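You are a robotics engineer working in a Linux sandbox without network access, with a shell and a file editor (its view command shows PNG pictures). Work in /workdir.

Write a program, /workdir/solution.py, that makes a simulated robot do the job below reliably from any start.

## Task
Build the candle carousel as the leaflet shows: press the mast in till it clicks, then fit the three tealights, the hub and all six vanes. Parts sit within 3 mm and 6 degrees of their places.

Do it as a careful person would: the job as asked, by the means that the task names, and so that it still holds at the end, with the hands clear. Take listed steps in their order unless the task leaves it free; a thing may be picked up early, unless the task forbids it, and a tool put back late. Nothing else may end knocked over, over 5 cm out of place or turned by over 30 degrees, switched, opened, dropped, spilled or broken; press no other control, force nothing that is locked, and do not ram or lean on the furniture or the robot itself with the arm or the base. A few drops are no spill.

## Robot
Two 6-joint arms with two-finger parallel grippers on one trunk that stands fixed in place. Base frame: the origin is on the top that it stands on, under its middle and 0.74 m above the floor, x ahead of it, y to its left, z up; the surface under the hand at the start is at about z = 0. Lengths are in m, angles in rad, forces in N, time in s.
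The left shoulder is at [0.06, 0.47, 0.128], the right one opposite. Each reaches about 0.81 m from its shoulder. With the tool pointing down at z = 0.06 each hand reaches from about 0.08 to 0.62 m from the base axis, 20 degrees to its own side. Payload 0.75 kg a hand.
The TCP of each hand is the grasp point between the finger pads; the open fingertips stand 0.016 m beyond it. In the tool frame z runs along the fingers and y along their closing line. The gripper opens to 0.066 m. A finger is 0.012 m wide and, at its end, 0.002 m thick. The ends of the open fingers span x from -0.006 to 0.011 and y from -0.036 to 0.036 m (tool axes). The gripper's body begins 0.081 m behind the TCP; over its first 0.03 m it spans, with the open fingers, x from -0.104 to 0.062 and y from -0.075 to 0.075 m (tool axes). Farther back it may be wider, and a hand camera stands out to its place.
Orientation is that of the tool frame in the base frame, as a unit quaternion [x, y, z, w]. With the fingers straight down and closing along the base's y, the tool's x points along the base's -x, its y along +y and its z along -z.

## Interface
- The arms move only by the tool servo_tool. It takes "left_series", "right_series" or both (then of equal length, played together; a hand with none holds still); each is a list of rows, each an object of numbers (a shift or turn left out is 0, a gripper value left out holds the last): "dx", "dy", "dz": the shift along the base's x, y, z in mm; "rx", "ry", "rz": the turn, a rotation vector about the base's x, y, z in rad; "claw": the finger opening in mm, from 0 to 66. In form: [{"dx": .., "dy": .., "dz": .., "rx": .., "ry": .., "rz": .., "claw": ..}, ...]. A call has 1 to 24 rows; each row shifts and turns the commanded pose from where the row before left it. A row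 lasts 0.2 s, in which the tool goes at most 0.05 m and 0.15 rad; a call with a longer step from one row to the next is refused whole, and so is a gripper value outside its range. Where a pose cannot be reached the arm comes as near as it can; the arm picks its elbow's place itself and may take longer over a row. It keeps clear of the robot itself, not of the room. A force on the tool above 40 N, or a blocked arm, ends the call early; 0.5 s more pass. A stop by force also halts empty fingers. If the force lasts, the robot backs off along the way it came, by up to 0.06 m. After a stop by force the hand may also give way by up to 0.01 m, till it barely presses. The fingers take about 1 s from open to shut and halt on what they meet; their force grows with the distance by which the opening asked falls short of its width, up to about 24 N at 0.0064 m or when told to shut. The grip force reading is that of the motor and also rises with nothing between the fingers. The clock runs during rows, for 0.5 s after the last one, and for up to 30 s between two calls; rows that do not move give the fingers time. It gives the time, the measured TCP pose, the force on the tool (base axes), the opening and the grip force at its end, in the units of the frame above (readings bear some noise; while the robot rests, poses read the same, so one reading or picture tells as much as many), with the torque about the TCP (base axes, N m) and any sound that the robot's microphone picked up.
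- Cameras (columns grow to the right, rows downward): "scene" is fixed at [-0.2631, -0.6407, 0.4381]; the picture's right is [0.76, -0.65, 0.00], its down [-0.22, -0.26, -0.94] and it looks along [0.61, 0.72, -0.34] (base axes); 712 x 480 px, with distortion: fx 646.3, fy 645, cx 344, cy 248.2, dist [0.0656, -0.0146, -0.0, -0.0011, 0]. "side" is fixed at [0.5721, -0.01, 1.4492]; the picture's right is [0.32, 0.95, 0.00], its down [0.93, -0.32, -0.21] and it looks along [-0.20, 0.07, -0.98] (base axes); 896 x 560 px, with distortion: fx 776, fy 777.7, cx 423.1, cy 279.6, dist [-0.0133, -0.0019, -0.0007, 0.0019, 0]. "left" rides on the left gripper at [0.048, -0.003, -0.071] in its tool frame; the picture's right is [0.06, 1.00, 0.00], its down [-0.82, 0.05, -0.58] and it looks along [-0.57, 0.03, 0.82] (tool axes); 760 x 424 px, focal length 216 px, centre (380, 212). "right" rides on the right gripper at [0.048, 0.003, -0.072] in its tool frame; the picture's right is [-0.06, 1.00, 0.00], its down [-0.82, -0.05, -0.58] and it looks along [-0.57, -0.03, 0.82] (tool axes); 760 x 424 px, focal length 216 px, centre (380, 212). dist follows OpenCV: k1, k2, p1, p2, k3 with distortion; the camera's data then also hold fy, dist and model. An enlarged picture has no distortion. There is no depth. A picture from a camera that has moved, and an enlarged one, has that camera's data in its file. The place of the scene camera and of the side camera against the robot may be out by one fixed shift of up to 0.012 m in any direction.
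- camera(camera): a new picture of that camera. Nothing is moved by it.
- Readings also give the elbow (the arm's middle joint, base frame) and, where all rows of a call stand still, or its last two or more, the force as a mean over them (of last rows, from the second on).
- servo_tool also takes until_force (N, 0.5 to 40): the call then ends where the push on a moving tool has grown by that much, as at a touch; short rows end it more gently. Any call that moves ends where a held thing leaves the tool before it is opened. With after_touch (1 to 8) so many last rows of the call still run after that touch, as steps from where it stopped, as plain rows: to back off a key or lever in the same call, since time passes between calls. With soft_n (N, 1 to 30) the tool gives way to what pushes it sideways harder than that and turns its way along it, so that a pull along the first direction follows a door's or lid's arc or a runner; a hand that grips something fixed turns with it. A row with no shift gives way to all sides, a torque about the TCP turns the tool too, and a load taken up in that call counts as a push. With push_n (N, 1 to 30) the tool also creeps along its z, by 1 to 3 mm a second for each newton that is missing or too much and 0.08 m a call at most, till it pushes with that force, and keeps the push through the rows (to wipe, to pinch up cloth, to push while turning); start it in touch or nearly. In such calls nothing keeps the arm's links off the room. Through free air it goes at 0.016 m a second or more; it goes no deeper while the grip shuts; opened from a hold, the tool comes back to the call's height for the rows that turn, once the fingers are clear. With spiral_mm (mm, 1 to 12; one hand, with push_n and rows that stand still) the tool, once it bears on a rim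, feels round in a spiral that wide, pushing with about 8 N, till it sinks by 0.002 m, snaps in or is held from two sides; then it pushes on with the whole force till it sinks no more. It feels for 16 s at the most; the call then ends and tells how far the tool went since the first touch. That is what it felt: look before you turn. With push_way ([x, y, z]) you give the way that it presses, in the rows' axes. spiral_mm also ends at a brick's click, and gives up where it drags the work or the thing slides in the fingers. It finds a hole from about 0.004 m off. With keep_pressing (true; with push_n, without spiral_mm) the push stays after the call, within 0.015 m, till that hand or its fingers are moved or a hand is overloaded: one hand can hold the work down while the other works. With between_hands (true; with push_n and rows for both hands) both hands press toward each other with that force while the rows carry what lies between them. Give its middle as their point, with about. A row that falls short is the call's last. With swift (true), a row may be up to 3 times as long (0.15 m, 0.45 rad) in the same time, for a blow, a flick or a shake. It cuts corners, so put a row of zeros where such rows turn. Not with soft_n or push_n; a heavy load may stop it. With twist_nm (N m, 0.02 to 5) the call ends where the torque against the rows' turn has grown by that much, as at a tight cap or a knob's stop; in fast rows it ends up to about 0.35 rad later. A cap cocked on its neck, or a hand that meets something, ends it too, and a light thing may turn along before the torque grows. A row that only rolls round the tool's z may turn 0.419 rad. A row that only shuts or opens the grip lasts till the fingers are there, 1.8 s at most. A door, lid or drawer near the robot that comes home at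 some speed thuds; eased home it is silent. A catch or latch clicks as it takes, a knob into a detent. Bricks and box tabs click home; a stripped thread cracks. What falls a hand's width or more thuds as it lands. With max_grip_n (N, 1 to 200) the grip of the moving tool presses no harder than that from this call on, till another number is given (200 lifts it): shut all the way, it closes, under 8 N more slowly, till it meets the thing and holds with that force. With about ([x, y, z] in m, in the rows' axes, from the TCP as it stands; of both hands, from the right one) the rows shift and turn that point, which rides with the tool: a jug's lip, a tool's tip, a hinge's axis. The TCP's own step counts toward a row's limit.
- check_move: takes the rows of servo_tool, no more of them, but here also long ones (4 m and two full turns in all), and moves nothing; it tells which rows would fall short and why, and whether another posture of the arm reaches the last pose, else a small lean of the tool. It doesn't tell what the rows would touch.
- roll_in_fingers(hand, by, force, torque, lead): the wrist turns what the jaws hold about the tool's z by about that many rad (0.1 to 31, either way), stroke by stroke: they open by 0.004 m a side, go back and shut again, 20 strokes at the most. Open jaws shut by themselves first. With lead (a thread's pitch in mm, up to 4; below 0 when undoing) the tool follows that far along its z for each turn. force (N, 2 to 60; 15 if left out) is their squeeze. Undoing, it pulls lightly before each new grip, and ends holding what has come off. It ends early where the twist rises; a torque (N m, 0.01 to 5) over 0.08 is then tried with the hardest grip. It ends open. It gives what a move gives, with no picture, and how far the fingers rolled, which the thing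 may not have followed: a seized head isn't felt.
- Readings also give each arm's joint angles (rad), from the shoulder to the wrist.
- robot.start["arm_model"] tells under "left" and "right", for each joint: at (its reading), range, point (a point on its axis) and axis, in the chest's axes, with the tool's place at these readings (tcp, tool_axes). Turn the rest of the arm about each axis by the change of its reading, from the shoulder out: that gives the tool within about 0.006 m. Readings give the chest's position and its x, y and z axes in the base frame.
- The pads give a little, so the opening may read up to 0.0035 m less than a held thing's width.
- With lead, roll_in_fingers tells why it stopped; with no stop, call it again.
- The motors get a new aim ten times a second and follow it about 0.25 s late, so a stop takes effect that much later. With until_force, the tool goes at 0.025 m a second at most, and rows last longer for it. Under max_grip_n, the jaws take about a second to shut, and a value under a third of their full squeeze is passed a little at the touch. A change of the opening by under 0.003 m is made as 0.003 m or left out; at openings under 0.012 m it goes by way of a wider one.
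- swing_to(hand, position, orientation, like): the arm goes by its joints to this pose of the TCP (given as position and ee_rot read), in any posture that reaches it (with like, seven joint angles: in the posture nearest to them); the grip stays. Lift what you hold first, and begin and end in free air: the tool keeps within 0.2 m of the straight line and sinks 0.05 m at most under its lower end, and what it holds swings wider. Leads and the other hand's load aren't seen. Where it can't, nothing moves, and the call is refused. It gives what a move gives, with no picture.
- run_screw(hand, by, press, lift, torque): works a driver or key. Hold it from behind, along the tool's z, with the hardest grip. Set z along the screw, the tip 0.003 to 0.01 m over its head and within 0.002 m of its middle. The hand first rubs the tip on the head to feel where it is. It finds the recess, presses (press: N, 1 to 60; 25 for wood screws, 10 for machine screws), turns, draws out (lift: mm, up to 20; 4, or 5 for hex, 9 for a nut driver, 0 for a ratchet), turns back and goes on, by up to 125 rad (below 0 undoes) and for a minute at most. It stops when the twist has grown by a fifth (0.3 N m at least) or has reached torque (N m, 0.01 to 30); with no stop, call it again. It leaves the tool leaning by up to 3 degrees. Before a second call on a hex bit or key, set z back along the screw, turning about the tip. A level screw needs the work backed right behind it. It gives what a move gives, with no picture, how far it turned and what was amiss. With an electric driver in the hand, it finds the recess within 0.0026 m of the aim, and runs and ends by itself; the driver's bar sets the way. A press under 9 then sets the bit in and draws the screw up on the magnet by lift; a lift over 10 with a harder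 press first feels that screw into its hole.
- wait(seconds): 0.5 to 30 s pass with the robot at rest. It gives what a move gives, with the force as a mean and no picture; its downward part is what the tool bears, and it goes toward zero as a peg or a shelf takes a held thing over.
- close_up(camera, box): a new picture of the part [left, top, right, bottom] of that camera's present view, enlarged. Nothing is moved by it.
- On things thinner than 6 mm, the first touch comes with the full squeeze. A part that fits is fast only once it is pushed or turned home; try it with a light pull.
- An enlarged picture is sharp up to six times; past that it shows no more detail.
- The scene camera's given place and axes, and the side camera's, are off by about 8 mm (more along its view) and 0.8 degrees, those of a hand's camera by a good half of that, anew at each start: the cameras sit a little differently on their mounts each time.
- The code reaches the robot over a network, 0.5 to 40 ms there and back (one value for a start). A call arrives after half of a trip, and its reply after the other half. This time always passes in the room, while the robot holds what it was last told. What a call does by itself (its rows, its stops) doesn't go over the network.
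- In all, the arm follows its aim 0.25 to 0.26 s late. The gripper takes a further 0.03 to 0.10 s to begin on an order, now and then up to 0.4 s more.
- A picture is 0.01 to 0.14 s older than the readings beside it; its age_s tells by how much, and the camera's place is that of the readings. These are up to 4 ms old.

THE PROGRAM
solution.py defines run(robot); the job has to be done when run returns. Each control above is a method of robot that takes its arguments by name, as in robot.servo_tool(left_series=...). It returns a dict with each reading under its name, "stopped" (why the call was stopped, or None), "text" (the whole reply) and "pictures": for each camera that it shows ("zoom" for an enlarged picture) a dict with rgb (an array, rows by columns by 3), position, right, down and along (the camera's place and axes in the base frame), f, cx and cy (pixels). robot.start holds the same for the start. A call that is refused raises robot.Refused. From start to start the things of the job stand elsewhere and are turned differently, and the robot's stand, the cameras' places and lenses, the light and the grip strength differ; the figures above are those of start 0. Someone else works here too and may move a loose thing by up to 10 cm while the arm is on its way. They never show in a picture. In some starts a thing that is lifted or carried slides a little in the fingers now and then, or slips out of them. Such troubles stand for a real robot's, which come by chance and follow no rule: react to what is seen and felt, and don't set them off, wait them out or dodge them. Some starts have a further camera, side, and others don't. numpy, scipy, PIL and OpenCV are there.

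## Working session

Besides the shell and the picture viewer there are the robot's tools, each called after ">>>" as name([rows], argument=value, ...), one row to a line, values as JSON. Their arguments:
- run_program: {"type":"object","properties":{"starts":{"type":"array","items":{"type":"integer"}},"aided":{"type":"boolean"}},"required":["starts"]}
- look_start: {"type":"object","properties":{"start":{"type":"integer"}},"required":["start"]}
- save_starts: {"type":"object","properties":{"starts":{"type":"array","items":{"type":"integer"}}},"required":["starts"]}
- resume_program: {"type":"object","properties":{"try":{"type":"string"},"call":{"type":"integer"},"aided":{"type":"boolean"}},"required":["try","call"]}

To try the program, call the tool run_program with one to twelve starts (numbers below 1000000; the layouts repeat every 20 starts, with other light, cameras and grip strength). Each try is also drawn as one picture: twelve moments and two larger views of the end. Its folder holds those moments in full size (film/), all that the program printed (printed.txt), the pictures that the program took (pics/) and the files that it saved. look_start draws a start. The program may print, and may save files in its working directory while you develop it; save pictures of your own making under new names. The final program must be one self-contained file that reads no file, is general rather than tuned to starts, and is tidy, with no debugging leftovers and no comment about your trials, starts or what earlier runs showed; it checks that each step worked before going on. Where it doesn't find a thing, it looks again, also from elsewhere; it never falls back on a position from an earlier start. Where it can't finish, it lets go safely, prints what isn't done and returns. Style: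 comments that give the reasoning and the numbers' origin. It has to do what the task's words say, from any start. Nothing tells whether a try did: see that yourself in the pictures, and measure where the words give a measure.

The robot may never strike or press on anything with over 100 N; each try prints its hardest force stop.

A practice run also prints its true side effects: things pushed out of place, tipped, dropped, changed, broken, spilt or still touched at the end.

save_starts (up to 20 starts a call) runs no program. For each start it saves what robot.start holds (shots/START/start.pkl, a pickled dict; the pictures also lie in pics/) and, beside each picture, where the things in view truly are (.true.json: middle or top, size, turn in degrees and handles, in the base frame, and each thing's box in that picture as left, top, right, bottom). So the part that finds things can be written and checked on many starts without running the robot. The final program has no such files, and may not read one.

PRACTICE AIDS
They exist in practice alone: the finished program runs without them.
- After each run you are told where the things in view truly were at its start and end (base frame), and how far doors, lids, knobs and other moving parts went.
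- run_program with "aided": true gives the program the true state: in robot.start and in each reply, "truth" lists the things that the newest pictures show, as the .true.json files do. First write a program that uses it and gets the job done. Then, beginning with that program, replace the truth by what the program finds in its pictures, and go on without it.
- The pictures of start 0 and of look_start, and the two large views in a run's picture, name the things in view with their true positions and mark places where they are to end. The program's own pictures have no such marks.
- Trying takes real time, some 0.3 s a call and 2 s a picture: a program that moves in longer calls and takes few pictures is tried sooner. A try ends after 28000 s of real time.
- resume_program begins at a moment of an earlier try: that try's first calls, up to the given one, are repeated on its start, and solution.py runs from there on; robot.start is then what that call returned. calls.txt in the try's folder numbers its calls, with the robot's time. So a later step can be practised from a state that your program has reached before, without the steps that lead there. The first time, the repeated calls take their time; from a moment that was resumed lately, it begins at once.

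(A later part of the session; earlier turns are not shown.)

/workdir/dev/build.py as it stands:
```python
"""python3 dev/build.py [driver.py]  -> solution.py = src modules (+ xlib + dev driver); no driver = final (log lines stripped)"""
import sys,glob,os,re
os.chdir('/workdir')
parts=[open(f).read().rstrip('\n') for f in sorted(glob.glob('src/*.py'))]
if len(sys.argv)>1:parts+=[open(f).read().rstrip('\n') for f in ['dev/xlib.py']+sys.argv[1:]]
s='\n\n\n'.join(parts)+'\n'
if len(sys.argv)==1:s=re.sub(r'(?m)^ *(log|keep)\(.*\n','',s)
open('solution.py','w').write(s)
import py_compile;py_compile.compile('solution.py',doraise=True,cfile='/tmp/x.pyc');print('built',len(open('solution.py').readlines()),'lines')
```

```bash
cd /workdir && python3 dev/build.py && python3 dev/lint.py; wc -l solution.py; sed -n 1,520p solution.py
```

```text
built 3025 lines
unused def run 3019
long []
3025 solution.py
"""Builds the candle carousel: the mast, three tealights, the hub and six vanes.

The arms are soft and their readings are off by degrees, while the pegs have
under a millimetre of play. So everything rests on the hands' own cameras:

1. Both hands look over the table. Fitting the work board to those pictures
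   calibrates the arms, and the loose parts are found in the same pictures.
2. For each part a planner chooses the grasp, with a hand-over or a stop on
   the board where one grasp can't both pick it up and seat it. The hub is
   turned to bring free slots within reach.
3. A model of the part is fitted to a close-up before it is grasped, once it
   is held, over its seat and after it is let go. Whatever fails is looked at
   again and planned anew; a part that has gone missing is searched for.

The sections run from the general to the particular; run() is at the end.
"""

import collections
import contextlib
import copy
import functools
import itertools
import math

import cv2
import numpy as np
from scipy.spatial import ConvexHull, cKDTree
from scipy.spatial.transform import Rotation

cv2.setNumThreads(1)
MM = 1e-3
DEG = math.pi / 180
X, Y, Z = np.eye(3)


# --------------------------------------------------------------------------
# Rigid motions (4x4 matrices; a_b maps coordinates of frame b into frame a)
# --------------------------------------------------------------------------

def rot(vector):
    return cv2.Rodrigues(np.asarray(vector, float))[0]


def rot_vector(R):
    axis = np.array([R[2, 1] - R[1, 2], R[0, 2] - R[2, 0], R[1, 0] - R[0, 1]]) / 2
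    sine, cosine = np.linalg.norm(axis), (np.trace(R) - 1) / 2
    if cosine < -0.999:
        return cv2.Rodrigues(np.ascontiguousarray(R))[0].ravel()
    return axis * (math.atan2(sine, cosine) / sine) if sine > 1e-9 else axis


def frame(R=None, p=(0, 0, 0)):
    M = np.eye(4)
    if R is not None:
        M[:3, :3] = R
    M[:3, 3] = p
    return M


def shift(x=0.0, y=0.0, z=0.0):
    return frame(None, (x, y, z))


def turn(axis, angle):
    return frame(rot(np.asarray(axis) * angle))


def inverse(M):
    return frame(M[:3, :3].T, -M[:3, :3].T @ M[:3, 3])


def apply(M, points):
    return np.asarray(points) @ M[:3, :3].T + M[:3, 3]


def unit(v):
    return v / np.maximum(np.linalg.norm(v, axis=-1, keepdims=True), 1e-12)


def difference(A, B):
    """Shift and rotation vector, both in world axes, that take pose A to pose B."""
    return np.r_[B[:3, 3] - A[:3, 3], rot_vector(B[:3, :3] @ A[:3, :3].T)]


def moved(M, step):
    """The inverse of difference(): M shifted, and turned about its own origin."""
    return frame(rot(step[3:]) @ M[:3, :3], M[:3, 3] + step[:3])


def apart(A, B):
    d = difference(A, B)
    return np.linalg.norm(d[:3]), np.linalg.norm(d[3:])


def swing(a, b):
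    """The smallest rotation that takes direction a to direction b."""
    axis = np.cross(a, b)
    if np.linalg.norm(axis) < 1e-9 and np.dot(a, b) < 0:
        return rot(math.pi * unit(np.cross(a, [0.36, 0.48, 0.8])))
    return rot(unit(axis) * math.atan2(np.linalg.norm(axis), np.dot(a, b)))


def tilt(M):
    return math.acos(np.clip(M[2, 2], -1, 1))


def yaw(M):
    return math.atan2(M[1, 0], M[0, 0])


def wrapped(angle):
    return (angle + math.pi) % (2 * math.pi) - math.pi


def level(M):
    return frame(swing(M[:3, 2], Z) @ M[:3, :3], M[:3, 3])


def orthonormal(M):
    u, _, vt = np.linalg.svd(M[:3, :3])
    return frame(u @ vt, M[:3, 3])


def heading(degrees):
    return rot(degrees * DEG * Z) @ X


def stack_dot(a, b):
    return np.einsum("...i,...i->...", a, b)


# --------------------------------------------------------------------------
# Shapes: unions of convex solids. One model serves to fit pictures, to work
# out what hides what, and to check clearances.
# --------------------------------------------------------------------------

class Solid:
    """The convex hull of some points (in mm), with its face planes and edges; see-through without a colour."""

    def __init__(self, points, colour=None, outline=True):
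        points = np.asarray(points, float) * MM
        hull = ConvexHull(points)
        self.colour = colour
        self.corners = points[hull.vertices]
        _, first = np.unique(np.round(hull.equations * [1, 1, 1, 100], 4) + 0.0, axis=0, return_index=True)
        self.normals, self.offsets = hull.equations[first, :3], hull.equations[first, 3]
        self.centre = (self.corners.min(0) + self.corners.max(0)) / 2
        self.radius = np.linalg.norm(self.corners - self.centre, axis=1).max()
        self.triangles = points[hull.simplices]
        self.triangle_normals = hull.equations[:, :3]
        self.edges = []
        for face, others in enumerate(hull.neighbors if outline else ()):
            for k, other in enumerate(others):
                n1, n2 = hull.equations[face, :3], hull.equations[other, :3]
                if other > face and n1 @ n2 < 0.9995:
                    a, b = points[np.delete(hull.simplices[face], k)]
                    # Only folds sharper than 60 degrees show reliably as a step in shade.
                    self.edges.append((a, b, n1, n2, n1 @ n2 < 0.5, colour, None))


def ring(radius, sides=32):
    angles = np.arange(sides) * 2 * math.pi / sides
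    return radius * np.c_[np.cos(angles), np.sin(angles)]


def rectangle(x0, x1, y0, y1):
    return np.array([[x0, y0], [x1, y0], [x1, y1], [x0, y1]], float)


def rounded(x0, x1, y0, y1, radius):
    arc = ring(radius, 12)[:4]
    centres = rectangle(x0 + radius, x1 - radius, y0 + radius, y1 - radius)
    return np.vstack([turned(arc, (k + 2) * math.pi / 2) + centre for k, centre in enumerate(centres)])


def at_height(outline, z):
    return np.c_[outline, np.full(len(outline), float(z))]


def prism(outline, z0, z1):
    return np.vstack([at_height(outline, z0), at_height(outline, z1)])


def chamfered(outline, z0, z1, chamfer):
    """A prism from z0 to z1 whose edges at z1 are broken."""
    shoulder = z1 - math.copysign(chamfer, z1 - z0)
    return np.vstack([prism(outline, z0, shoulder), at_height(grown(outline, -chamfer), z1)])


def box(x0, x1, y0, y1, z0, z1):
    return prism(rectangle(x0, x1, y0, y1), z0, z1)


def lathe(profile, sides=32):
    return np.vstack([at_height(ring(r, sides), z) for r, z in profile])


def turned(outline, angle):
    c, s = math.cos(angle), math.sin(angle)
    return np.asarray(outline) @ np.array([[c, s], [-s, c]])


def grown(outline, by):
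    """A counter-clockwise outline with every side moved outward."""
    along = unit(np.roll(outline, -1, 0) - outline)
    out = np.c_[along[:, 1], -along[:, 0]]
    before = np.roll(out, 1, 0)
    return outline + by * (out + before) / np.maximum(1 + stack_dot(out, before), 0.3)[:, None]


def hole_edges(outline, top, chamfer, colour):
    """The edges of a chamfered hole in a level face (mm).

    The chamfer is lit like the face, so what shows is its lower edge, or its
    upper edge where the chamfer itself is turned away from the camera.
    """
    lower = at_height(outline, top - chamfer) * MM
    upper = at_height(grown(outline, chamfer), top) * MM
    edges = []
    for i in range(len(outline)):
        j = (i + 1) % len(outline)
        inward = np.cross(Z, unit(lower[j] - lower[i]))
        slope = unit(inward + Z)
        edges.append((lower[i], lower[j], slope, inward, True, colour, top * MM))
        edges.append((upper[i], upper[j], Z, slope, False, colour, top * MM))
    return edges


def from_below(edges):
    """The edges of a hole at height 0, for a face that looks down."""
    return [(*(vector * [1, 1, -1] for vector in edge[:4]), *edge[4:6], -0.4 * MM) for edge in edges]


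def rim_edges(outline, z, colour):
    """The rim of a level face, for things whose sides don't show reliably (mm)."""
    rim = at_height(outline, z) * MM
    return [(a, b, Z, unit(0.01 * np.cross(unit(b - a), Z) - Z), False, colour, None)
            for a, b in zip(np.roll(rim, 1, 0), rim)]


def wall_edges(outline, z, side, colour):
    """Edges that show only where the wall below (side 1) or above (-1) them is turned away from the camera (mm)."""
    rim = at_height(outline, z) * MM
    return [(a, b, side * Z, np.cross(unit(b - a), Z), False, colour, None) for a, b in zip(np.roll(rim, 1, 0), rim)]


class Shape:
    """A rigid thing, with points strewn along its edges and over its skin."""

    def __init__(self, solids, spacing, edges=()):
        self.solids = solids
        self.entry = np.zeros(3)    # the point that enters the thing's seat first
        self.least_share = 0.55     # of its outline, a true fit finds this much at the least
        self.fuzz = 0.15 * MM       # how well the modelled edges agree with the real ones
        self.opaque = [s for s in solids if s.colour]
        self.corners = np.vstack([s.corners for s in solids])
        self.centre = (self.corners.min(0) + self.corners.max(0)) / 2
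        self.radius = np.linalg.norm(self.corners - self.centre, axis=1).max()
        self.datum = self.centre    # the point by which its place is judged
        rows = []
        for a, b, n1, n2, fold, colour, face_z in [e for s in self.opaque for e in s.edges] + list(edges):
            count = max(1, round(np.linalg.norm(b - a) / (spacing * MM)))
            along, out = unit(b - a), unit(n1 + n2)
            for t in (np.arange(count) + 0.5) / count:
                p = a + t * (b - a)
                probe = p + 0.3 * MM * out if face_z is None else np.r_[p[:2], face_z + 0.2 * MM]
                rows.append(np.r_[p, along, n1, n2, probe, fold, colour, face_z is not None])
        rows = np.array(rows).reshape(-1, 18)
        rows = rows[self.distance(rows[:, 12:15], self.opaque) > 0]
        self.points, self.along, self.normal1, self.normal2, self.probes = (rows[:, i:i + 3] for i in range(0, 15, 3))
        self.fold, self.colour, self.in_hole = rows[:, 15] > 0, rows[:, 16].astype(int), rows[:, 17] > 0

    def distance(self, points, solids=None):
        """Signed distance of points from the shape; near corners it errs on the short side."""
        return np.min([(points @ s.normals.T + s.offsets).max(-1) for s in solids or self.solids], axis=0)

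    @functools.cache
    def skin(self, spacing, visible=False):
        """Points about `spacing` mm apart all over the surface, with their normals and colours."""
        rng = np.random.default_rng(0)
        rows = []
        solids = self.opaque if visible else self.solids
        for s in solids:
            a, b, c = s.triangles.transpose(1, 0, 2)
            area = np.linalg.norm(np.cross(b - a, c - a), axis=1) / 2
            pick = rng.choice(len(area), int(8 * area.sum() / (spacing * MM) ** 2) + 8, p=area / area.sum())
            points = np.einsum("nk,nkj->nj", rng.dirichlet((1, 1, 1), len(pick)), s.triangles[pick])
            rows.append(np.c_[points, s.triangle_normals[pick], np.full(len(pick), s.colour or 0)])
        rows = np.vstack(rows)
        rows = rows[self.distance(rows[:, :3] + 0.1 * MM * rows[:, 3:6], solids) > 0]
        cells = np.c_[np.floor(rows[:, :3] / (spacing * MM)), np.round(rows[:, 3:6] * 0.8)]
        rows = rows[np.unique(cells, axis=0, return_index=True)[1]]
        return rows[:, :3], rows[:, 3:6], rows[:, 6].astype(int)

    @functools.cache
    def outposts(self):
        """Some thirty points that span the shape."""
        points = np.vstack([self.corners, self.skin(4)[0]])
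        chosen = [np.argmax(np.linalg.norm(points - self.centre, axis=1))]
        nearest = np.inf
        for _ in range(29):
            nearest = np.minimum(nearest, np.linalg.norm(points - points[chosen[-1]], axis=1))
            chosen.append(np.argmax(nearest))
        return points[chosen]

    def hides(self, eye, points, colour=None):
        """Which points (in this shape's frame, like the eye) are hidden by it, or by its solids of one colour."""
        hidden = np.zeros(len(points), bool)
        rays = points - eye
        square = np.maximum(stack_dot(rays, rays), 1e-12)
        for s in (s for s in self.opaque if colour in (None, s.colour)):
            to_centre = s.centre - eye
            t = np.clip(rays @ to_centre / square, 0, 1)
            miss = t * t * square - 2 * t * (rays @ to_centre) + to_centre @ to_centre
            near = np.flatnonzero((miss < s.radius ** 2) & ~hidden)
            if len(near):
                slope = rays[near] @ s.normals.T
                slope[np.abs(slope) < 1e-12] = 1e-12
                t = -(s.normals @ eye + s.offsets) / slope
                enter = np.where(slope < 0, t, 0).max(1)
                leave = np.where(slope > 0, t, 1).min(1)
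                hidden[near] = np.maximum(enter, 0) < np.minimum(leave, 1)
        return hidden


# --------------------------------------------------------------------------
# The kit and the gripper. Sizes are in mm and were measured in close-ups.
# The world frame lies on the table under the middle of the work board.
# --------------------------------------------------------------------------

TEAL, PINK, WOOD, BRASS, RED, CLEAR, WICK, WHITE, BLACK, GREY = range(1, 11)
BOARD_HALF, BOARD_TOP = np.array([0.16, 0.4]), 0.009
TABLE_HALF = np.array([0.375, 0.65])    # walls stand right behind its far edge and its left end
HOLDERS = [(x, y) for x in (-90, -15, 60) for y in (-135, -260)]
HOLDER_TOP = 26
STAND = (70, 150)
BASE_RADIUS, BASE_HEIGHT = 82.1, 20
BASE_POSE = shift(-0.01, 0, BOARD_TOP)
POCKET_DEPTH, SOCKET_DEPTH = 6, 14
MAST_LENGTH, NEEDLE_LENGTH = 150, 21     # the needle's length within the hub
HUB_TOP, SLOT_RADIUS = 15.6, 20.55
PEG_LENGTH, SHANK_HEIGHT, SHANK_WIDTH = 14, 13.4, 8.9
HALF_POCKET = np.array([(20.3, 0), (17.5, 4), (13.1, 9.1), (8.7, 13.9), (3.7, 18.5), (-1.5, 21.6), (-7, 23.1),
                        (-12.7, 22.4), (-17.4, 19.1), (-19.6, 14), (-18.9, 9.1), (-15.8, 5), (-13.5, 0)])
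HALF_CUP = np.array([(18.6, 0), (15.9, 3.5), (11.5, 8.6), (7.2, 13.4), (2.2, 17.8), (-2.9, 20.6), (-8.1, 21.5),
                     (-12.9, 20.3), (-16.5, 17.5), (-18, 13.7), (-17.7, 10), (-15.4, 5.4), (-11.2, 0)])
POCKET, CUP = (np.vstack([half, half[-2:0:-1] * [1, -1]]) for half in (HALF_POCKET, HALF_CUP))
WAX_HEIGHT, CUP_HEIGHT = 14.5, 18.4
# In the base's frame; the hearts point outward.
POCKETS = [turn(Z, k * 120 * DEG + math.pi) @ shift(0.05, 0, (BASE_HEIGHT - POCKET_DEPTH) * MM) for k in range(3)]
# In the hub's frame; a vane's frame has its origin where the peg meets the shank, x toward the petal.
# The peg's 0.4 mm of play lets the petal droop. Put in so, a vane also doesn't jam as the hub tips under it.
SLOTS = [turn(Z, k * 60 * DEG) @ shift(SLOT_RADIUS * MM, 0, HUB_TOP * MM) @ turn(Y, 1.5 * DEG) for k in range(6)]
# The petal's frame in the vane's: x along its midrib, z normal to it.
PETAL = shift(0.0207, 0, 0.011) @ turn(X, 31.5 * DEG)


def board_shape():
    outline = rectangle(-160, 160, -400, 400)
    return Shape([Solid(prism(outline, 0, 9), TEAL, False)], 5, rim_edges(outline, 9, TEAL))


def blocks_shape():
    """The six vane holders and the mast's stand, which are glued to the board."""
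    solids = [Solid(chamfered(rounded(-7, 7, -37, 11, 3) + at, 9, HOLDER_TOP, 0.8), WOOD) for at in HOLDERS]
    solids.append(Solid(chamfered(rounded(-16, 16, -16, 16, 3) + STAND, 9, 27, 0.8), WOOD))
    holes = [e for at in HOLDERS for e in hole_edges(rectangle(-2.8, 2.8, -3.8, 3.8) + at, HOLDER_TOP, 1.2, WOOD)]
    return Shape(solids, 1.5, holes)


def base_shape():
    holes = hole_edges(ring(5.2, 20), BASE_HEIGHT, 1.2, WHITE)
    for pocket in POCKETS:
        holes += hole_edges(turned(POCKET + [50, 0], yaw(pocket)), BASE_HEIGHT, 1.15, WHITE)
    return Shape([Solid(prism(ring(BASE_RADIUS, 48), 0, BASE_HEIGHT), WHITE)], 2, holes)


def mast_shape():
    return Shape([Solid(lathe([(4, 0), (5, 1), (5, 14.5)], 24), BRASS),
                  Solid(lathe([(11, 14), (11, 16.8), (6.3, 21.6)], 24), BRASS),
                  Solid(lathe([(6.25, 15), (6.25, 127.5), (4.2, 129)], 24), BRASS),
                  Solid(lathe([(2, 128), (2, 147), (0.3, 150)], 12), GREY)], 1.5)


def hub_shape():
    slot = rectangle(SLOT_RADIUS - 3.7, SLOT_RADIUS + 3.7, -2.75, 2.75)
    slots = [turned(slot, k * 60 * DEG) for k in range(6)]
    holes = [e for outline in slots for e in hole_edges(outline, HUB_TOP, 1.25, WOOD)]
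    holes += from_below([e for outline in slots + [ring(2.4, 12)] for e in hole_edges(outline, 0, 0.1, WOOD)])
    return Shape([Solid(lathe([(27.1, 0), (28.1, 1), (28.1, HUB_TOP - 1), (27.1, HUB_TOP)], 48), WOOD),
                  Solid(lathe([(7.5, 5), (7.5, 30.5), (4.9, 33.7), (3.7, 34)], 24), WOOD)], 1, holes)


def vane_shape():
    t = np.arange(28) * 2 * math.pi / 28
    petal = np.c_[33 * (1 - np.cos(t)), 16.43 * np.sin(t) * (1 - 0.3 * np.cos(t))]
    return Shape([Solid(box(-4.45, 35.5, -SHANK_WIDTH / 2, SHANK_WIDTH / 2, 0, SHANK_HEIGHT), WOOD),
                  Solid(chamfered(rectangle(-3.5, 3.5, -2.5, 2.5), 1, -PEG_LENGTH, 1), WOOD),
                  Solid(apply(PETAL, prism(petal, -0.85, 0.85) * MM) / MM, PINK)], 1)


def tealight_shape():
    """Red wax in a clear, tapering cup. The bright red ends at the wax's far edge, and at the cup's near rim."""
    halves = (slice(0, 13), list(range(12, 24)) + [0])
    wax = CUP * [1, 0.975] - np.minimum(CUP[:, :1], 0) * [0.025, 0]
    edges = (wall_edges(wax, WAX_HEIGHT, 1, RED) + wall_edges(CUP, CUP_HEIGHT, -1, RED)
             + wall_edges(grown(CUP, 1.05), CUP_HEIGHT, 1, CLEAR) + wall_edges(grown(CUP, -1), 0, -1, CLEAR))
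    return Shape([Solid(prism(grown(CUP, 0.3)[half], 0, CUP_HEIGHT), None, False) for half in halves]
                 + [Solid(prism(grown(CUP, -1)[half], 1, WAX_HEIGHT), RED, False) for half in halves]
                 + [Solid(prism(ring(0.8, 20) - [0.7, 0], WAX_HEIGHT, 24), WICK)], 1, edges)


TIP = np.array([0.00355, 0, 0.0157])    # between the ends of the fingers, in the tool frame
WIDE_OPEN = 0.066


def finger_section(z):
    """A finger tapers to 10 x 1.6 mm; its inner face leans by 6 degrees, so that the tips meet first."""
    back = TIP[2] / MM - z
    return at_height(rectangle(-1.4 - 0.377 * back, 8.5 + 0.199 * back, 0.108 * back, 1.6 + 0.448 * back), z)


@functools.cache
def fingers_shape(opening_mm):
    solids = []
    for side in (1, -1):
        def placed(points):
            return (points + [0, opening_mm / 2, 0]) * [1, side, 1]
        end = Solid(placed(np.vstack([finger_section(15.7), finger_section(-26)])), BLACK)
        end.edges = [e[:4] + (False,) + e[5:] for e in end.edges if max(e[0][2], e[1][2]) > 0]
        shoulder = np.vstack([finger_section(-26), at_height(rectangle(-24, 21.5, 6, 25.5), -42)])
        heel = np.vstack([shoulder[4:], box(-27.5, 30, 7.3, 29, -63, -51)])
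        solids += [end] + [Solid(placed(p), BLACK, False) for p in (shoulder, heel, box(-20, 22, 8.4, 29, -82, -62))]
    return Shape(solids, 1.5)


def gripper_shape():
    """Rail, motor, wrist, hand camera with its stalk, and the housing opposite to it."""
    boxes = [(-40, 32, -75, 75, -108, -80), (-42, 34, -24, 24, -146, -108), (-40, 40, -40, 40, -230, -146),
             (39, 63, -11, 11, -100, -73), (30, 42, -4, 4, -92, -82),
             (-105, -56, -24, 24, -138, -84), (-60, -38, -16, 16, -134, -106)]
    return Shape([Solid(box(*b), BLACK, False) for b in boxes], 1)


BOARD, BLOCKS, BASE, MAST, HUB, VANE, TEALIGHT, GRIPPER = (
    board_shape(), blocks_shape(), base_shape(), mast_shape(), hub_shape(), vane_shape(), tealight_shape(),
    gripper_shape())
SHAPES = {"mast": MAST, "tealight": TEALIGHT, "hub": HUB, "vane": VANE}
VANE.entry, VANE.datum, VANE.least_share = -PEG_LENGTH * MM * Z, np.zeros(3), 0.52
# Brass and glass show their outlines poorly. A mast shows over 75 % of its own; the wrong way round, about 55 %.
MAST.least_share, MAST.fuzz = 0.62, 0.3 * MM
TEALIGHT.least_share, TEALIGHT.fuzz = 0.45, 0.3 * MM


# --------------------------------------------------------------------------
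# Pictures: colours, and fitting shapes to the edges that a picture shows
# --------------------------------------------------------------------------

def ramp(value, low, high):
    return np.clip((value - low) / (high - low), 0, 1)


def chroma(rgb):
    """log(R/G) and log(B/G), which hardly change with brightness; +8 tames the grain in shadows."""
    logs = np.log(rgb + np.float32(8))
    return logs[..., 0] - logs[..., 1], logs[..., 2] - logs[..., 1]


def likeness(colour, rgb, cast):
    """How much pixels look like a material, from 0 to 1.

    In chroma() the board lies at (-0.33, 0), petals near (0.42, 0.15), wood
    near (0.27, -0.38), brass near (0.23, -0.9) and wax near (1.2, 0.27).
    """
    a, b = chroma(rgb)
    a, b = a - cast[0], b - cast[1]
    bright = np.maximum(np.maximum(rgb[..., 0], rgb[..., 1]), rgb[..., 2])
    if colour == TEAL:
        return ramp(-a, 0.10, 0.20) * ramp(-np.abs(b), -0.3, -0.2) * ramp(bright, 20, 35)
    if colour == PINK:
        return ramp(a, 0.05, 0.16) * ramp(b - 0.12 * a, 0.0, 0.045) * ramp(-a, -0.9, -0.7) * ramp(bright, 25, 45)
    if colour == WOOD:
        return ramp(-b, 0.13, 0.24) * ramp(a, -0.03, 0.08) * ramp(bright, 25, 45)
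    if colour == BRASS:
        return 0.15 + 0.85 * ramp(-b, 0.2, 0.55)      # its edges mirror what is around
    if colour == CLEAR:
        return ramp(a, -0.22, -0.08) * np.maximum(ramp(a, 0.1, 0.3), ramp(-bright, -170, -130))
    if colour == WICK:
        return ramp(-a, -0.6, -0.35)
    if colour == RED:
        return ramp(a, 0.55, 0.85) * ramp(b, -0.2, -0.05)
    grey = ramp(-np.hypot(a, b), -0.24, -0.14)
    if colour == BLACK:
        return ramp(-np.hypot(a, b), -0.35, -0.22) * ramp(-bright, -105, -75) * ramp(a, -0.2, -0.1)
    return grey * ramp(bright, 50, 90) if colour == WHITE else grey


def colour_cast(rgb):
    """The camera's colour cast, from how the board departs from its usual colour."""
    pixels = rgb[::3, ::3].reshape(-1, 3).astype(np.float32)
    a, b = chroma(pixels)
    teal = (a < -0.17) & (np.abs(b) < 0.25) & (pixels[:, 1] > 60)
    return (np.median(a[teal]) + 0.33, np.median(b[teal])) if teal.sum() > 300 else None


class Thing:
    def __init__(self, name, shape, pose):
        self.name, self.shape, self.pose = name, shape, pose
        self.information = prior(2 * MM, 2 * DEG)
        self.seat = None        # once it is in its place
        self.doubtful = False   # in its place, but not seen to be quite home
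        self.shunned = set()    # grasps that have failed on it where it lies
        self.hemmed_in = False  # no grasp has the usual room
        self.seen_closely = False

    @property
    def middle(self):
        return apply(self.pose, self.shape.centre)
```

```bash
cd /workdir && sed -n 520,1060p solution.py
```

```text
def unhidden(eye, points, things, colour=None):
    """Which world points no thing (of this colour) hides from the eye."""
    seen = np.ones(len(points), bool)
    # Stop a little short, or what a thing rests on would hide the edges that touch it.
    points = points + 1.5 * MM * unit(eye - points)
    rays = points - eye
    square = stack_dot(rays, rays)
    for thing in things:
        centre = apply(thing.pose, thing.shape.centre) - eye
        t = np.clip(rays @ centre / square, 0, 1)
        near = seen & (t * t * square - 2 * t * (rays @ centre) + centre @ centre < thing.shape.radius ** 2)
        if near.any():
            back = inverse(thing.pose)
            seen[near] = ~thing.shape.hides(apply(back, eye), apply(back, points[near]), colour)
    return seen


class View:
    """A picture, with the pose of its camera (x right, y down, z along the view)."""

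    def __init__(self, picture, pose, cast):
        self.rgb = np.ascontiguousarray(picture["rgb"], np.uint8)
        self.f, self.middle = float(picture["f"]), np.array([picture["cx"], picture["cy"]], float) - 0.5
        self.size = np.array(self.rgb.shape[1::-1])
        self.pose, self.cast = pose, cast
        self.blockers = []      # the robot's own parts, where they stood when this was taken
        self.masks = {}
        self._smooth = None

    @property
    def smooth(self):
        if self._smooth is None:
            self._smooth = cv2.GaussianBlur(self.rgb, (0, 0), 0.6)
        return self._smooth

    def project(self, points):
        local = (np.asarray(points) - self.pose[:3, 3]) @ self.pose[:3, :3]
        depth = local[..., 2]
        return self.f * local[..., :2] / np.maximum(depth, 1e-4)[..., None] + self.middle, depth

    def inside(self, pixels, depth, margin=2):
        return (depth > 0.01) & np.all((pixels > margin) & (pixels < self.size - 1 - margin), axis=-1)

    def rays(self, pixels):
        flat = (np.asarray(pixels, float) - self.middle) / self.f
        return unit(np.concatenate([flat, np.ones(flat.shape[:-1] + (1,))], -1) @ self.pose[:3, :3].T)

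    def mask(self, colour):
        if colour not in self.masks:
            like = likeness(colour, self.smooth.astype(np.float32), self.cast)
            self.masks[colour] = (like * 255).astype(np.uint8)
        return self.masks[colour]

    def sample(self, pixels):
        grid = np.asarray(pixels, np.float32)
        return cv2.remap(self.smooth, grid[..., 0], grid[..., 1], cv2.INTER_LINEAR,
                         borderMode=cv2.BORDER_REPLICATE).astype(np.float32)

    def unhidden(self, points, things):
        return unhidden(self.pose[:3, 3], points, list(things) + self.blockers)

    def forget(self):
        """Free the memory that can be worked out again."""
        self.masks, self._smooth = {}, None


def visible_edges(view, thing, others, limit=450):
    """Edge points of a thing that should show: world points, pixels, outward picture normals, ..."""
    shape, R = thing.shape, thing.pose[:3, :3]
    to_eye = unit(apply(inverse(thing.pose), view.pose[:3, 3]) - shape.points)
    face1, face2 = stack_dot(to_eye, shape.normal1), stack_dot(to_eye, shape.normal2)
    outline = face1 * face2 < 0
    # A fold counts only where both faces show some width.
    index = np.flatnonzero(outline | (shape.fold & (np.minimum(face1, face2) > 0.2)))
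    points = apply(thing.pose, shape.points[index])
    pixels, depth = view.project(points)
    keep = view.inside(pixels, depth)
    keep[keep] = view.unhidden(apply(thing.pose, shape.probes[index[keep]]), [thing] + list(others))
    keep = np.flatnonzero(keep)
    if len(keep) > limit:
        keep = keep[np.linspace(0, len(keep) - 1, limit).astype(int)]
    index, points, pixels, depth = index[keep], points[keep], pixels[keep], depth[keep]
    along = view.project(points + 0.1 * MM * shape.along[index] @ R.T)[0] - pixels
    normals = unit(np.c_[along[:, 1], -along[:, 0]])
    out = view.project(points + 0.1 * MM * (shape.normal1[index] + shape.normal2[index]) @ R.T)[0] - pixels
    normals *= np.where(stack_dot(normals, out) < 0, -1, 1)[:, None]
    # In front of its own colour an outline is as faint as a fold; a stronger edge near it would be the wrong one.
    outline = outline[index]
    for colour in (WOOD, PINK):
        k = np.flatnonzero(outline & (shape.colour[index] == colour) & ~shape.in_hole[index])
        behind = view.pose[:3, 3] + view.rays(pixels[k] + 2 * normals[k]) * (1.3 * depth[k, None] + 0.05)
        outline[k] = unhidden(view.pose[:3, 3], behind, [thing] + list(others), colour)
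    return points, pixels, normals, depth, index, outline


def match_edges(view, thing, others, reach):
    """Look across every visible model edge, up to `reach` (m), for the real one."""
    points, pixels, normals, depth, index, outline = visible_edges(view, thing, others)
    if len(points) < 3:
        return None
    shape = thing.shape
    span = np.clip(reach * view.f / depth, 2.0, 60.0)
    steps = np.arange(-int(span.max()) - 4, int(span.max()) + 5)
    across = pixels[:, None] + steps[None, :, None] * normals[:, None]
    sideways = np.c_[-normals[:, 1], normals[:, 0]][:, None]
    rgb = (view.sample(across - sideways) + view.sample(across) + view.sample(across + sideways)) / 3
    step = np.linalg.norm(rgb[:, 2:] - rgb[:, :-2], axis=2) / 2
    like = np.empty(rgb.shape[:2], np.float32)
    colours = shape.colour[index]
    for colour in np.unique(colours):
        like[colours == colour] = likeness(colour, rgb[colours == colour], view.cast)
    # Columns from here on stand for steps[3:-3].
    before, here, after = step[:, 1:-3], step[:, 2:-2], step[:, 3:-1]
    inner, outer = (like[:, :-6] + like[:, 1:-5]) / 2, (like[:, 5:-1] + like[:, 6:]) / 2
    brightness = rgb.sum(2)
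    darker = brightness[:, 5:-1] < brightness[:, 1:-5]
    plausible = np.where(outline[:, None], (0.04 + inner) * (1.25 - outer), 0.3 * inner * outer)
    # A hole shows its shaded wall, or else what lies under it.
    plausible = np.where(shape.in_hole[index, None], inner * np.maximum(darker, 1 - outer), plausible)
    # The fingers' own outline is no edge of anything behind them.
    if BLACK not in colours:
        black = likeness(BLACK, rgb, view.cast) * ramp(-brightness, -170, -120)
        plausible *= np.where(shape.in_hole[index, None], 1, 1 - 0.9 * black[:, 6:])
    strength = here / (here + 5) * plausible * (here >= before) * (here > after) * (here > 1.5)
    offsets = steps[3:-3]
    nearness = np.exp(-(offsets / span[:, None]) ** 2) * (np.abs(offsets) <= span[:, None])
    rows, best = np.arange(len(points)), np.argmax(strength * nearness, axis=1)
    b, h, a = before[rows, best], here[rows, best], after[rows, best]
    offset = offsets[best] + np.clip((a - b) / (2 * np.maximum(2 * h - a - b, 1e-3)), -0.5, 0.5)
    weight = np.clip(strength[rows, best] * 1.5, 0, 1) * (nearness[rows, best] > 0)
    return dict(view=view, thing=thing, local=shape.points[index], normals=normals, weight=weight, span=span,
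                goal=stack_dot(normals, pixels) + offset, outline=outline, in_hole=shape.in_hole[index],
                colours=colours, depth=depth)


def edge_rows(match, pivot):
    """Misfit (px) of matched edges, and its change with a small motion of the thing about a pivot."""
    view, normals = match["view"], match["normals"]
    points = apply(match["thing"].pose, match["local"])
    pixels, depth = view.project(points)
    flat = (pixels - view.middle) / view.f
    slope = np.c_[normals, -stack_dot(normals, flat)] @ view.pose[:3, :3].T * (view.f / depth)[:, None]
    return match["goal"] - stack_dot(normals, pixels), np.c_[slope, np.cross(points - pivot, slope)]


class Fit:
    """The outcome of a fit: the share of the outline found, how many of its points should show, the certainty."""

    def __init__(self, share=0.0, count=0, information=None, matches=()):
        self.share, self.count, self.matches = share, count, matches
        self.agreement = np.mean(np.concatenate([m["good"] * m["weight"] for m in matches])) if matches else 0.0
        self.information = np.zeros((6, 6)) if information is None else information


def prior(place, angle):
    """Information matrix of a belief with these standard deviations (one number, or one per axis)."""
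    return np.diag(1 / np.r_[np.broadcast_to(place, 3), np.broadcast_to(angle, 3)] ** 2)


def fit_edges(pairs, movers, scene, reaches, belief, expected=None):
    """Move `movers` (things, or views) as one body till the (view, thing) pairs agree.

    `reaches` are the search widths (mm) of the rounds. `belief` is the
    information that the first mover has the `expected` pose (or its present one).
    """
    lead = movers[0]
    expected = lead.pose.copy() if expected is None else expected
    sign = -1 if isinstance(lead, View) else 1
    matches, information = [], np.zeros((6, 6))
    for reach in reaches:
        matches = [match_edges(view, thing, [t for t in scene if t is not thing], reach * MM) for view, thing in pairs]
        matches = [m for m in matches if m]
        if not matches:
            return Fit()
        for narrowing in (1.0, 0.7, 0.5):
            information, pull = np.zeros((6, 6)), np.zeros(6)
            for m in matches:
                misfit, jacobian = edge_rows(m, lead.pose[:3, 3])
                width = np.maximum(m["span"] * narrowing, 1.3)
                # An edge is found to about a third of a pixel, and neighbouring
                # points err alike, so that about six of them count as one.
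                variance = 6 * (0.35 ** 2 + (m["thing"].shape.fuzz * m["view"].f / m["depth"]) ** 2)
                weight = m["weight"] * np.clip(1 - (misfit / width) ** 2, 0, 1) ** 2 / variance
                information += jacobian.T @ (jacobian * weight[:, None])
                pull += sign * jacobian.T @ (weight * misfit)
            step = np.linalg.solve(information + belief, pull + belief @ difference(lead.pose, expected))
            pivot = lead.pose[:3, 3]
            motion = frame(rot(step[3:]), pivot + step[:3]) @ shift(*-pivot)
            for mover in movers:
                mover.pose = motion @ mover.pose
    found = count = 0
    for m in matches:
        tolerance = np.maximum(1.0, 0.45 * MM * m["view"].f / m["depth"])
        m["good"] = (np.abs(edge_rows(m, lead.pose[:3, 3])[0]) < tolerance) & (m["weight"] > 0.1)
        found, count = found + m["good"][m["outline"]].sum(), count + m["outline"].sum()
    return Fit(found / max(count, 1), count, information, matches)


# --------------------------------------------------------------------------
# The arms' geometry (reduced from robot.start["arm_model"]) and its errors
# --------------------------------------------------------------------------

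SIDE = {"left": -1, "right": 1}
UPPER_ARM = np.array([0.06, 0, 0.3])
FOREARM, WRIST_TO_TCP = 0.3, 0.1997
# Waist, shoulder, elbow, forearm roll, wrist pitch, wrist roll. The waist could go on, but
# beyond 1.336 rad check_move says that the arm would meet the robot's body.
LOWEST = np.array([-1.336, -1.815, 0.035, -3.054, -1.832, -3.054])
HIGHEST = np.array([1.336, 1.221, 3.106, 3.054, 2.199, 3.054])
END_MARGIN = np.array([0.025, 0.07, 0.07, 0.07, 0.07, 0.07])    # left free for corrections
DOWN = np.diag([-1.0, 1.0, -1.0])
HAND_CORNERS = np.vstack([GRIPPER.corners, fingers_shape(66).corners])
HAND_CORNERS = HAND_CORNERS[ConvexHull(HAND_CORNERS).vertices]


def about(axis, angles):
    """Stacked rotations about the y (1) or z (2) axis."""
    R = np.zeros(np.shape(angles) + (3, 3))
    i, j = (axis + 1) % 3, (axis + 2) % 3
    R[..., axis, axis] = 1
    R[..., i, i] = R[..., j, j] = np.cos(angles)
    R[..., j, i] = np.sin(angles)
    R[..., i, j] = -R[..., j, i]
    return R


def links(base, q):
    """Poses of the upper arm, forearm, wrist link and tool, for one set of angles or a stack of them."""
    q = np.asarray(q, float)
    poses = np.zeros(q.shape[:-1] + (4, 4, 4))
    poses[..., 3, 3] = 1
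    upper = about(2, q[..., 0]) @ about(1, q[..., 1])
    fore = upper @ about(1, q[..., 2]) @ about(2, q[..., 3])
    wrist = fore @ about(1, q[..., 4])
    for k, R in enumerate((upper, fore, wrist, wrist @ about(2, q[..., 5]))):
        poses[..., k, :3, :3] = R
    poses[..., 1, :3, 3] = upper @ UPPER_ARM
    poses[..., 2, :3, 3] = poses[..., 1, :3, 3] + FOREARM * fore[..., 2]
    poses[..., 3, :3, 3] = poses[..., 2, :3, 3] + WRIST_TO_TCP * wrist[..., 2]
    return base @ poses


def solve(base, poses, flip=1):
    """Joint angles (elbow up) for tool poses; NaN out of reach. `flip` is the sign of the wrist pitch."""
    poses = inverse(base) @ poses
    wrist = poses[..., :3, 3] - WRIST_TO_TCP * poses[..., :3, 2]
    upper, crank = np.linalg.norm(UPPER_ARM), math.atan2(UPPER_ARM[0], UPPER_ARM[2])
    cosine = (stack_dot(wrist, wrist) - upper ** 2 - FOREARM ** 2) / (2 * upper * FOREARM)
    bend = np.arccos(np.where(np.abs(cosine) < 1, cosine, np.nan))
    waist = np.arctan2(wrist[..., 1], wrist[..., 0])
    lean = (np.arctan2(np.hypot(wrist[..., 0], wrist[..., 1]), wrist[..., 2])
            - np.arctan2(FOREARM * np.sin(bend), upper + FOREARM * cosine))
    W = np.swapaxes(about(2, waist) @ about(1, lean + bend), -1, -2) @ poses[..., :3, :3]
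    return np.stack([waist, lean - crank, bend + crank, np.arctan2(flip * W[..., 1, 2], flip * W[..., 0, 2]),
                     flip * np.arccos(np.clip(W[..., 2, 2], -1, 1)),
                     np.arctan2(flip * W[..., 2, 1], -flip * W[..., 2, 0])], axis=-1)


def self_gap(q):
    """How far the hand is from its own arm's foot and upper arm; their radii are where check_move objects."""
    upper, _, _, tool = np.moveaxis(links(np.eye(4), q), -3, 0)
    points = HAND_CORNERS @ np.swapaxes(tool[..., :3, :3], -1, -2) + tool[..., None, :3, 3]
    foot = np.maximum(np.hypot(points[..., 0], points[..., 1]) - 0.124, points[..., 2] + 0.03)
    along = upper[..., None, :3, 2]
    beside = points - np.clip(stack_dot(points, along), 0, UPPER_ARM[2])[..., None] * along
    return np.minimum(foot, np.linalg.norm(beside, axis=-1) - 0.06).min(-1)


class Calibration:
    """Where an arm truly is when its motors read given angles.

    The readings are off by degrees, but steadily so: a displaced shoulder, an
    offset in each joint and a displaced camera explain them to about half a
    millimetre. These 18 numbers are fitted to camera poses measured against
    the board, and to the fingers as their own camera sees them.
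    """

    # Joint offsets; the shoulder's place and turn (wide where they also take up the first guess
    # at the board's place); the camera's place and turn on the hand.
    SPREAD = np.r_[0.01, 0.02, 0.02, 0.05, 0.05, 0.05, 0.02, 0.02, 0.008, 0.01, 0.01, 0.05, [0.003] * 3, [0.02] * 3]

    def __init__(self, base, mount):
        self.nominal_base, self.nominal_mount = base, mount
        self.sightings = []     # (angles as read, camera pose, information)
        self.finger_sighting = None
        self.adopt(np.zeros(18))

    def adopt(self, errors):
        self.errors, self.offsets = errors, errors[:6]
        self.base, self.mount = moved(self.nominal_base, errors[6:12]), moved(self.nominal_mount, errors[12:])

    def tool(self, read_angles):
        return links(self.base, read_angles + self.offsets)[..., 3, :, :]

    def misfits(self, errors):
        self.adopt(errors)
        cameras = self.tool(np.array([s[0] for s in self.sightings]).reshape(-1, 6)) @ self.mount
        rows = [difference(s[1], camera) for s, camera in zip(self.sightings, cameras)]
        if self.finger_sighting:
            rows.append(difference(self.finger_sighting[0], self.mount))
        return np.array(rows)

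    def refit(self):
        """Least squares in which a sighting counts the less, the worse it agrees with the others."""
        floor = np.diag([0.35 * MM] * 3 + [0.06 * DEG] * 3) ** 2
        spreads = [np.linalg.inv(s[2] + np.eye(6)) + floor for s in self.sightings]
        if self.finger_sighting:
            spreads.append(np.linalg.inv(self.finger_sighting[1] + np.eye(6)) + floor / 4)
        information, errors = np.linalg.inv(spreads), self.errors
        for _ in range(2):
            misfit = self.misfits(errors)
            slope = np.stack([(self.misfits(errors + 1e-5 * e) - misfit) / 1e-5 for e in np.eye(18)], axis=-1)
            weights, weighted = np.ones(len(misfit)), information @ slope
            for _ in range(15):
                normal = np.einsum("n,nij,nik->jk", weights, slope, weighted) + np.diag(self.SPREAD ** -2)
                pull = np.einsum("n,nij,ni->j", weights, weighted, misfit) + errors / self.SPREAD ** 2
                step = -np.linalg.solve(normal, pull)
                left = misfit + slope @ step
                disagreement = np.einsum("ni,nij,nj->n", left, information, left) / 6
                weights = 1 / (1 + disagreement / 3)
            errors = errors + step
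        self.adopt(errors)


# --------------------------------------------------------------------------
# Moving an arm exactly, although its joints are soft and stick
# --------------------------------------------------------------------------

class Trouble(Exception):
    """A step did not work out; the caller looks again and tries anew."""


ROW_SHIFT, ROW_TURN, ROWS_A_CALL = 0.045, 0.14, 24     # just under servo_tool's limits


def pose_from_reading(position, quaternion):
    q = unit(np.array(quaternion, float))
    return frame(rot(2 * math.atan2(np.linalg.norm(q[:3]), q[3]) * unit(q[:3])), position)


def camera_pose(picture):
    return orthonormal(frame(np.c_[picture["right"], picture["down"], picture["along"]], picture["position"]))


def joint_axes(base, q):
    """Directions of the six joint axes, a point on each, and the link poses."""
    upper, fore, wrist, tool = poses = links(base, q)
    axes = np.array([base[:3, 2], upper[:3, 1], upper[:3, 1], fore[:3, 2], wrist[:3, 1], tool[:3, 2]])
    return axes, poses[[0, 0, 1, 2, 2, 2], :3, 3], poses


def gravity_torques(q):
    """Rough torques of the links' weight (N m); the masses are guesses that only scale the sag."""
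    axes, points, poses = joint_axes(np.eye(4), q)
    torques = np.zeros(6)
    for joints, mass, at in ((2, 0.8, 0.66 * points[2]), (3, 0.7, (points[2] + points[3]) / 2),
                             (6, 0.9, apply(poses[3], [-0.01, 0, -0.11]))):
        torques[:joints] += 9.81 * mass * stack_dot(np.cross(Z, at - points), axes)[:joints]
    return torques


class Lag:
    """How far each joint stays behind its command: a sag, plus a dead band on the side it came from.

    Both are followed by a small Kalman filter per joint; the starting values
    were measured with slow steps to and fro.
    """

    SAG = np.array([0, -2.8, -2.5, -12, -8, -8]) * 1e-3      # rad per N m

    def __init__(self):
        self.state = np.c_[np.zeros(6), np.array([2, 10.5, 7, 2.5, 3, 2]) * 1e-3]
        self.spread = np.array([np.diag([0.004 ** 2, 0.001 ** 2])] * 6)

    @property
    def band(self):
        return self.state[:, 1]

    def sag(self, q):
        return self.SAG * gravity_torques(q) + self.state[:, 0]

    def learn(self, q, lag, direction, distance):
        """`direction` is +-1 for joints that have just slid slowly, else 0."""
        self.spread[:, 0, 0] += 0.0003 ** 2 + (0.003 * min(distance, 1.0)) ** 2
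        surprise = lag - self.sag(q) - direction * self.band
        for j in range(6):
            if direction[j]:
                h = np.array([1, direction[j]])
                gain = self.spread[j] @ h / (h @ self.spread[j] @ h + 0.002 ** 2)
                self.state[j] += gain * surprise[j]
                self.spread[j] -= np.outer(gain, h @ self.spread[j])
            else:
                self.state[j, 0] += surprise[j] - np.clip(surprise[j], -self.band[j] - 0.004, self.band[j] + 0.004)
        self.state[:, 1] = np.clip(self.band, 0.001, 0.025)


class Arm:
    """One arm. `q` and `pose` are true (calibrated) values; `command` is in the motors' own terms."""

    def __init__(self, robot, side):
        self.robot, self.side = robot, side
        start = robot.start
        chest = frame(np.array(start["chest axes"]).T, start["chest position"])
        self.shoulder = orthonormal(chest @ shift(0.06, -0.47 * SIDE[side]))
        self.other = None
        self.held = self.grip = None    # the thing in the fingers, and its pose in the tool frame
        self.grasp = self.gripped = None    # how it was taken, and the opening then
        self.unsure = False             # whether that pose is in doubt
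        self.snapped = False            # whether a catch has been heard
        self.casts = []
        self.lag = Lag()
        self.note(start)
        self.calibration = Calibration(self.shoulder, inverse(self.read_pose) @ camera_pose(start["pictures"][side]))
        self.command = None

    def note(self, reply):
        self.reply = reply
        self.read_pose = pose_from_reading(reply[self.side + "_position"], reply[self.side + "_ee_rot"])
        self.opening = reply[self.side + "_opening"]
        s = SIDE[self.side]
        coarse = np.array(reply[self.side + "_joint angles"])[[0, 1, 3, 4, 5, 6]] * [s, 1, 1, s, 1, s]
        # The pose reads finer than the joints, but near a straight wrist it doesn't tell the two rolls apart.
        fine = solve(self.shoulder, self.read_pose, np.sign(coarse[4]) or 1)
        self.read_angles = fine if np.all(np.abs(fine - coarse) < 0.03) else coarse

    @property
    def q(self):
        return self.read_angles + self.calibration.offsets

    @property
    def pose(self):
        return self.calibration.tool(self.read_angles)

    def tool(self, q):
        return links(self.calibration.base, q)[..., 3, :, :]

    def angles(self, poses, flip=None):
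        """True joint angles for true tool poses; NaN where out of reach or too near a joint's end."""
        q = solve(self.calibration.base, poses, flip or np.sign(self.q[4]) or 1)
        read = q - self.calibration.offsets
        usable = np.all((read > LOWEST + END_MARGIN) & (read < HIGHEST - END_MARGIN), axis=-1)
        # A nearly straight elbow or wrist turns small corrections into wide swings.
        usable = np.array(usable & (read[..., 2] > 0.48) & (np.abs(read[..., 4]) > 0.25))
        folded = usable & (read[..., 2] > 2)
        usable[folded] = self_gap(read[folded]) > 0.003
        return np.where(usable[..., None], q, np.nan)

    def call(self, method, **arguments):
        try:
            reply = method(**arguments)
        except self.robot.Refused as refusal:
            raise Trouble("the robot refused a move: %s" % refusal) from None
        self.snapped |= "heard: snap" in reply["text"]
        for arm in (self, self.other):
            arm.note(reply)
            if arm.held:
                arm.held.pose = arm.pose @ arm.grip
        return reply

    def anchor(self):
        """Make the command known exactly: rows are relative to it, but no reading tells it."""
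        self.command = self.read_angles + self.lag.sag(self.q)
        pose = links(self.shoulder, self.command)[3]
        half = rot_vector(pose[:3, :3]) / 2
        quaternion = np.r_[math.sin(np.linalg.norm(half)) * unit(half), math.cos(np.linalg.norm(half))]
        self.call(self.robot.swing_to, hand=self.side, position=pose[:3, 3].tolist(), orientation=quaternion.tolist(),
                  like=list(self.reply[self.side + "_joint angles"]))

    def send(self, commands, opening=None):
        """One row for each set of commanded angles."""
        poses = links(self.shoulder, np.vstack([self.command, commands]))[:, 3]
        rows = []
        for a, b in zip(poses, poses[1:]):
            step = difference(a, b)
            count = 1 + int(max(np.linalg.norm(step[:3]) / 0.0495, np.linalg.norm(step[3:]) / 0.149))
            values = (step * [1e3, 1e3, 1e3, 1, 1, 1] / count).tolist()
            rows += [dict(zip(("dx", "dy", "dz", "rx", "ry", "rz"), values)) for _ in range(count)]
        if opening is not None:
            rows[0]["claw"] = min(66.0, max(0.0, opening / MM))
        for first in range(0, len(rows), ROWS_A_CALL):
            series = {self.side + "_series": rows[first:first + ROWS_A_CALL]}
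            reply = self.call(self.robot.servo_tool, **series)
            if reply["stopped"] or "as far as the arm can" in reply["text"]:
                self.anchor()
                raise Trouble("a move was cut short: %s" % (reply["stopped"] or "out of reach"))
        self.command = commands[-1]

    def rows_between(self, a, b, speed):
        """Angles from a to b, evenly spaced so that no row is too long."""
        poses = self.tool(np.linspace(a, b, 13))
        steps = np.array([apart(p, n) for p, n in zip(poses, poses[1:])])
        count = max(12 * (steps / [ROW_SHIFT, ROW_TURN]).max() / speed, np.abs(b - a).max() / 0.3)
        return np.linspace(a, b, max(1, math.ceil(count)) + 1)[1:]

    def follow(self, path, opening=None, rest=1):
        """Go through closely spaced true angles, leading each joint by its lag; then rest for some rows."""
        before, command = self.q, self.command
        direction, commands = np.zeros(6), []
        for q, move in zip(path, np.diff(np.vstack([before, path]), axis=0)):
            direction = np.where(np.abs(move) > 1e-4, np.sign(move), direction)
            lead = self.lag.sag(q) + direction * self.lag.band
            command = np.where(direction != 0, q - self.calibration.offsets + lead, command)
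            commands.append(command)
        self.send(np.array(commands + [command] * rest), opening)
        gone = self.q - before
        self.lag.learn(self.q, command - self.read_angles, direction * (np.abs(gone) > 0.002), np.linalg.norm(gone))

    def line(self, goal, step):
        """True angles along a straight line of the tool, `step` (m) apart."""
        start = self.pose
        d = difference(start, goal)
        count = math.ceil(max(np.linalg.norm(d[:3]) / step, np.linalg.norm(d[3:]) / min(8 * step, 0.11), 1))
        poses = np.array([moved(start, d * k / count) for k in range(1, count + 1)])
        path = solve(self.calibration.base, poses, np.sign(self.q[4]) or 1)
        read = path - self.calibration.offsets
        if not (np.all((read > LOWEST + END_MARGIN / 3) & (read < HIGHEST - END_MARGIN / 3))
                and np.abs(np.diff(np.vstack([self.q, path]), axis=0)).max() < 0.5):
            raise Trouble("a short straight move is out of reach")
        return path

    def spare_big_joints(self, path, point):
        """Leave out joint moves that are too small to be made, and let the wrist make up for them.

        A joint slips by 3 to 5 mrad at the least. At the waist that is 2 mm,
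        at the wrist under 1 mm, for a lean that doesn't matter.
        """
        now = self.q
        stay = np.abs(path - now).max(0) < [0.006, 0.004, 0.004, 0, 0, 0.008]
        path = np.where(stay, now, path), path[-1]
        goal, (axes, points, poses) = self.tool(path[1]), joint_axes(self.calibration.base, path[0][-1])
        at = apply(poses[3], point)
        weights = 1 / np.array([0.3 * MM, 0.3 * MM, 1 * MM, 0.015, 0.015, 0.015])
        slope = np.c_[np.cross(axes, at - points), axes].T * weights[:, None] * ~stay
        miss = np.r_[apply(goal, point) - at, difference(poses[3], goal)[3:]] * weights
        change = np.linalg.solve(slope.T @ slope + np.eye(6) / 0.03 ** 2, slope.T @ miss)
        path = path[0] + np.linspace(0, 1, len(path[0]) + 1)[1:, None] * change
        return np.where(np.abs(path - now).max(0) < 0.0015, now, path)

    def go(self, goal, step=0.012, within=None, point=TIP, **options):
        """Move straight to a pose; with `within` (m), correct till `point` of the tool is that near."""
```

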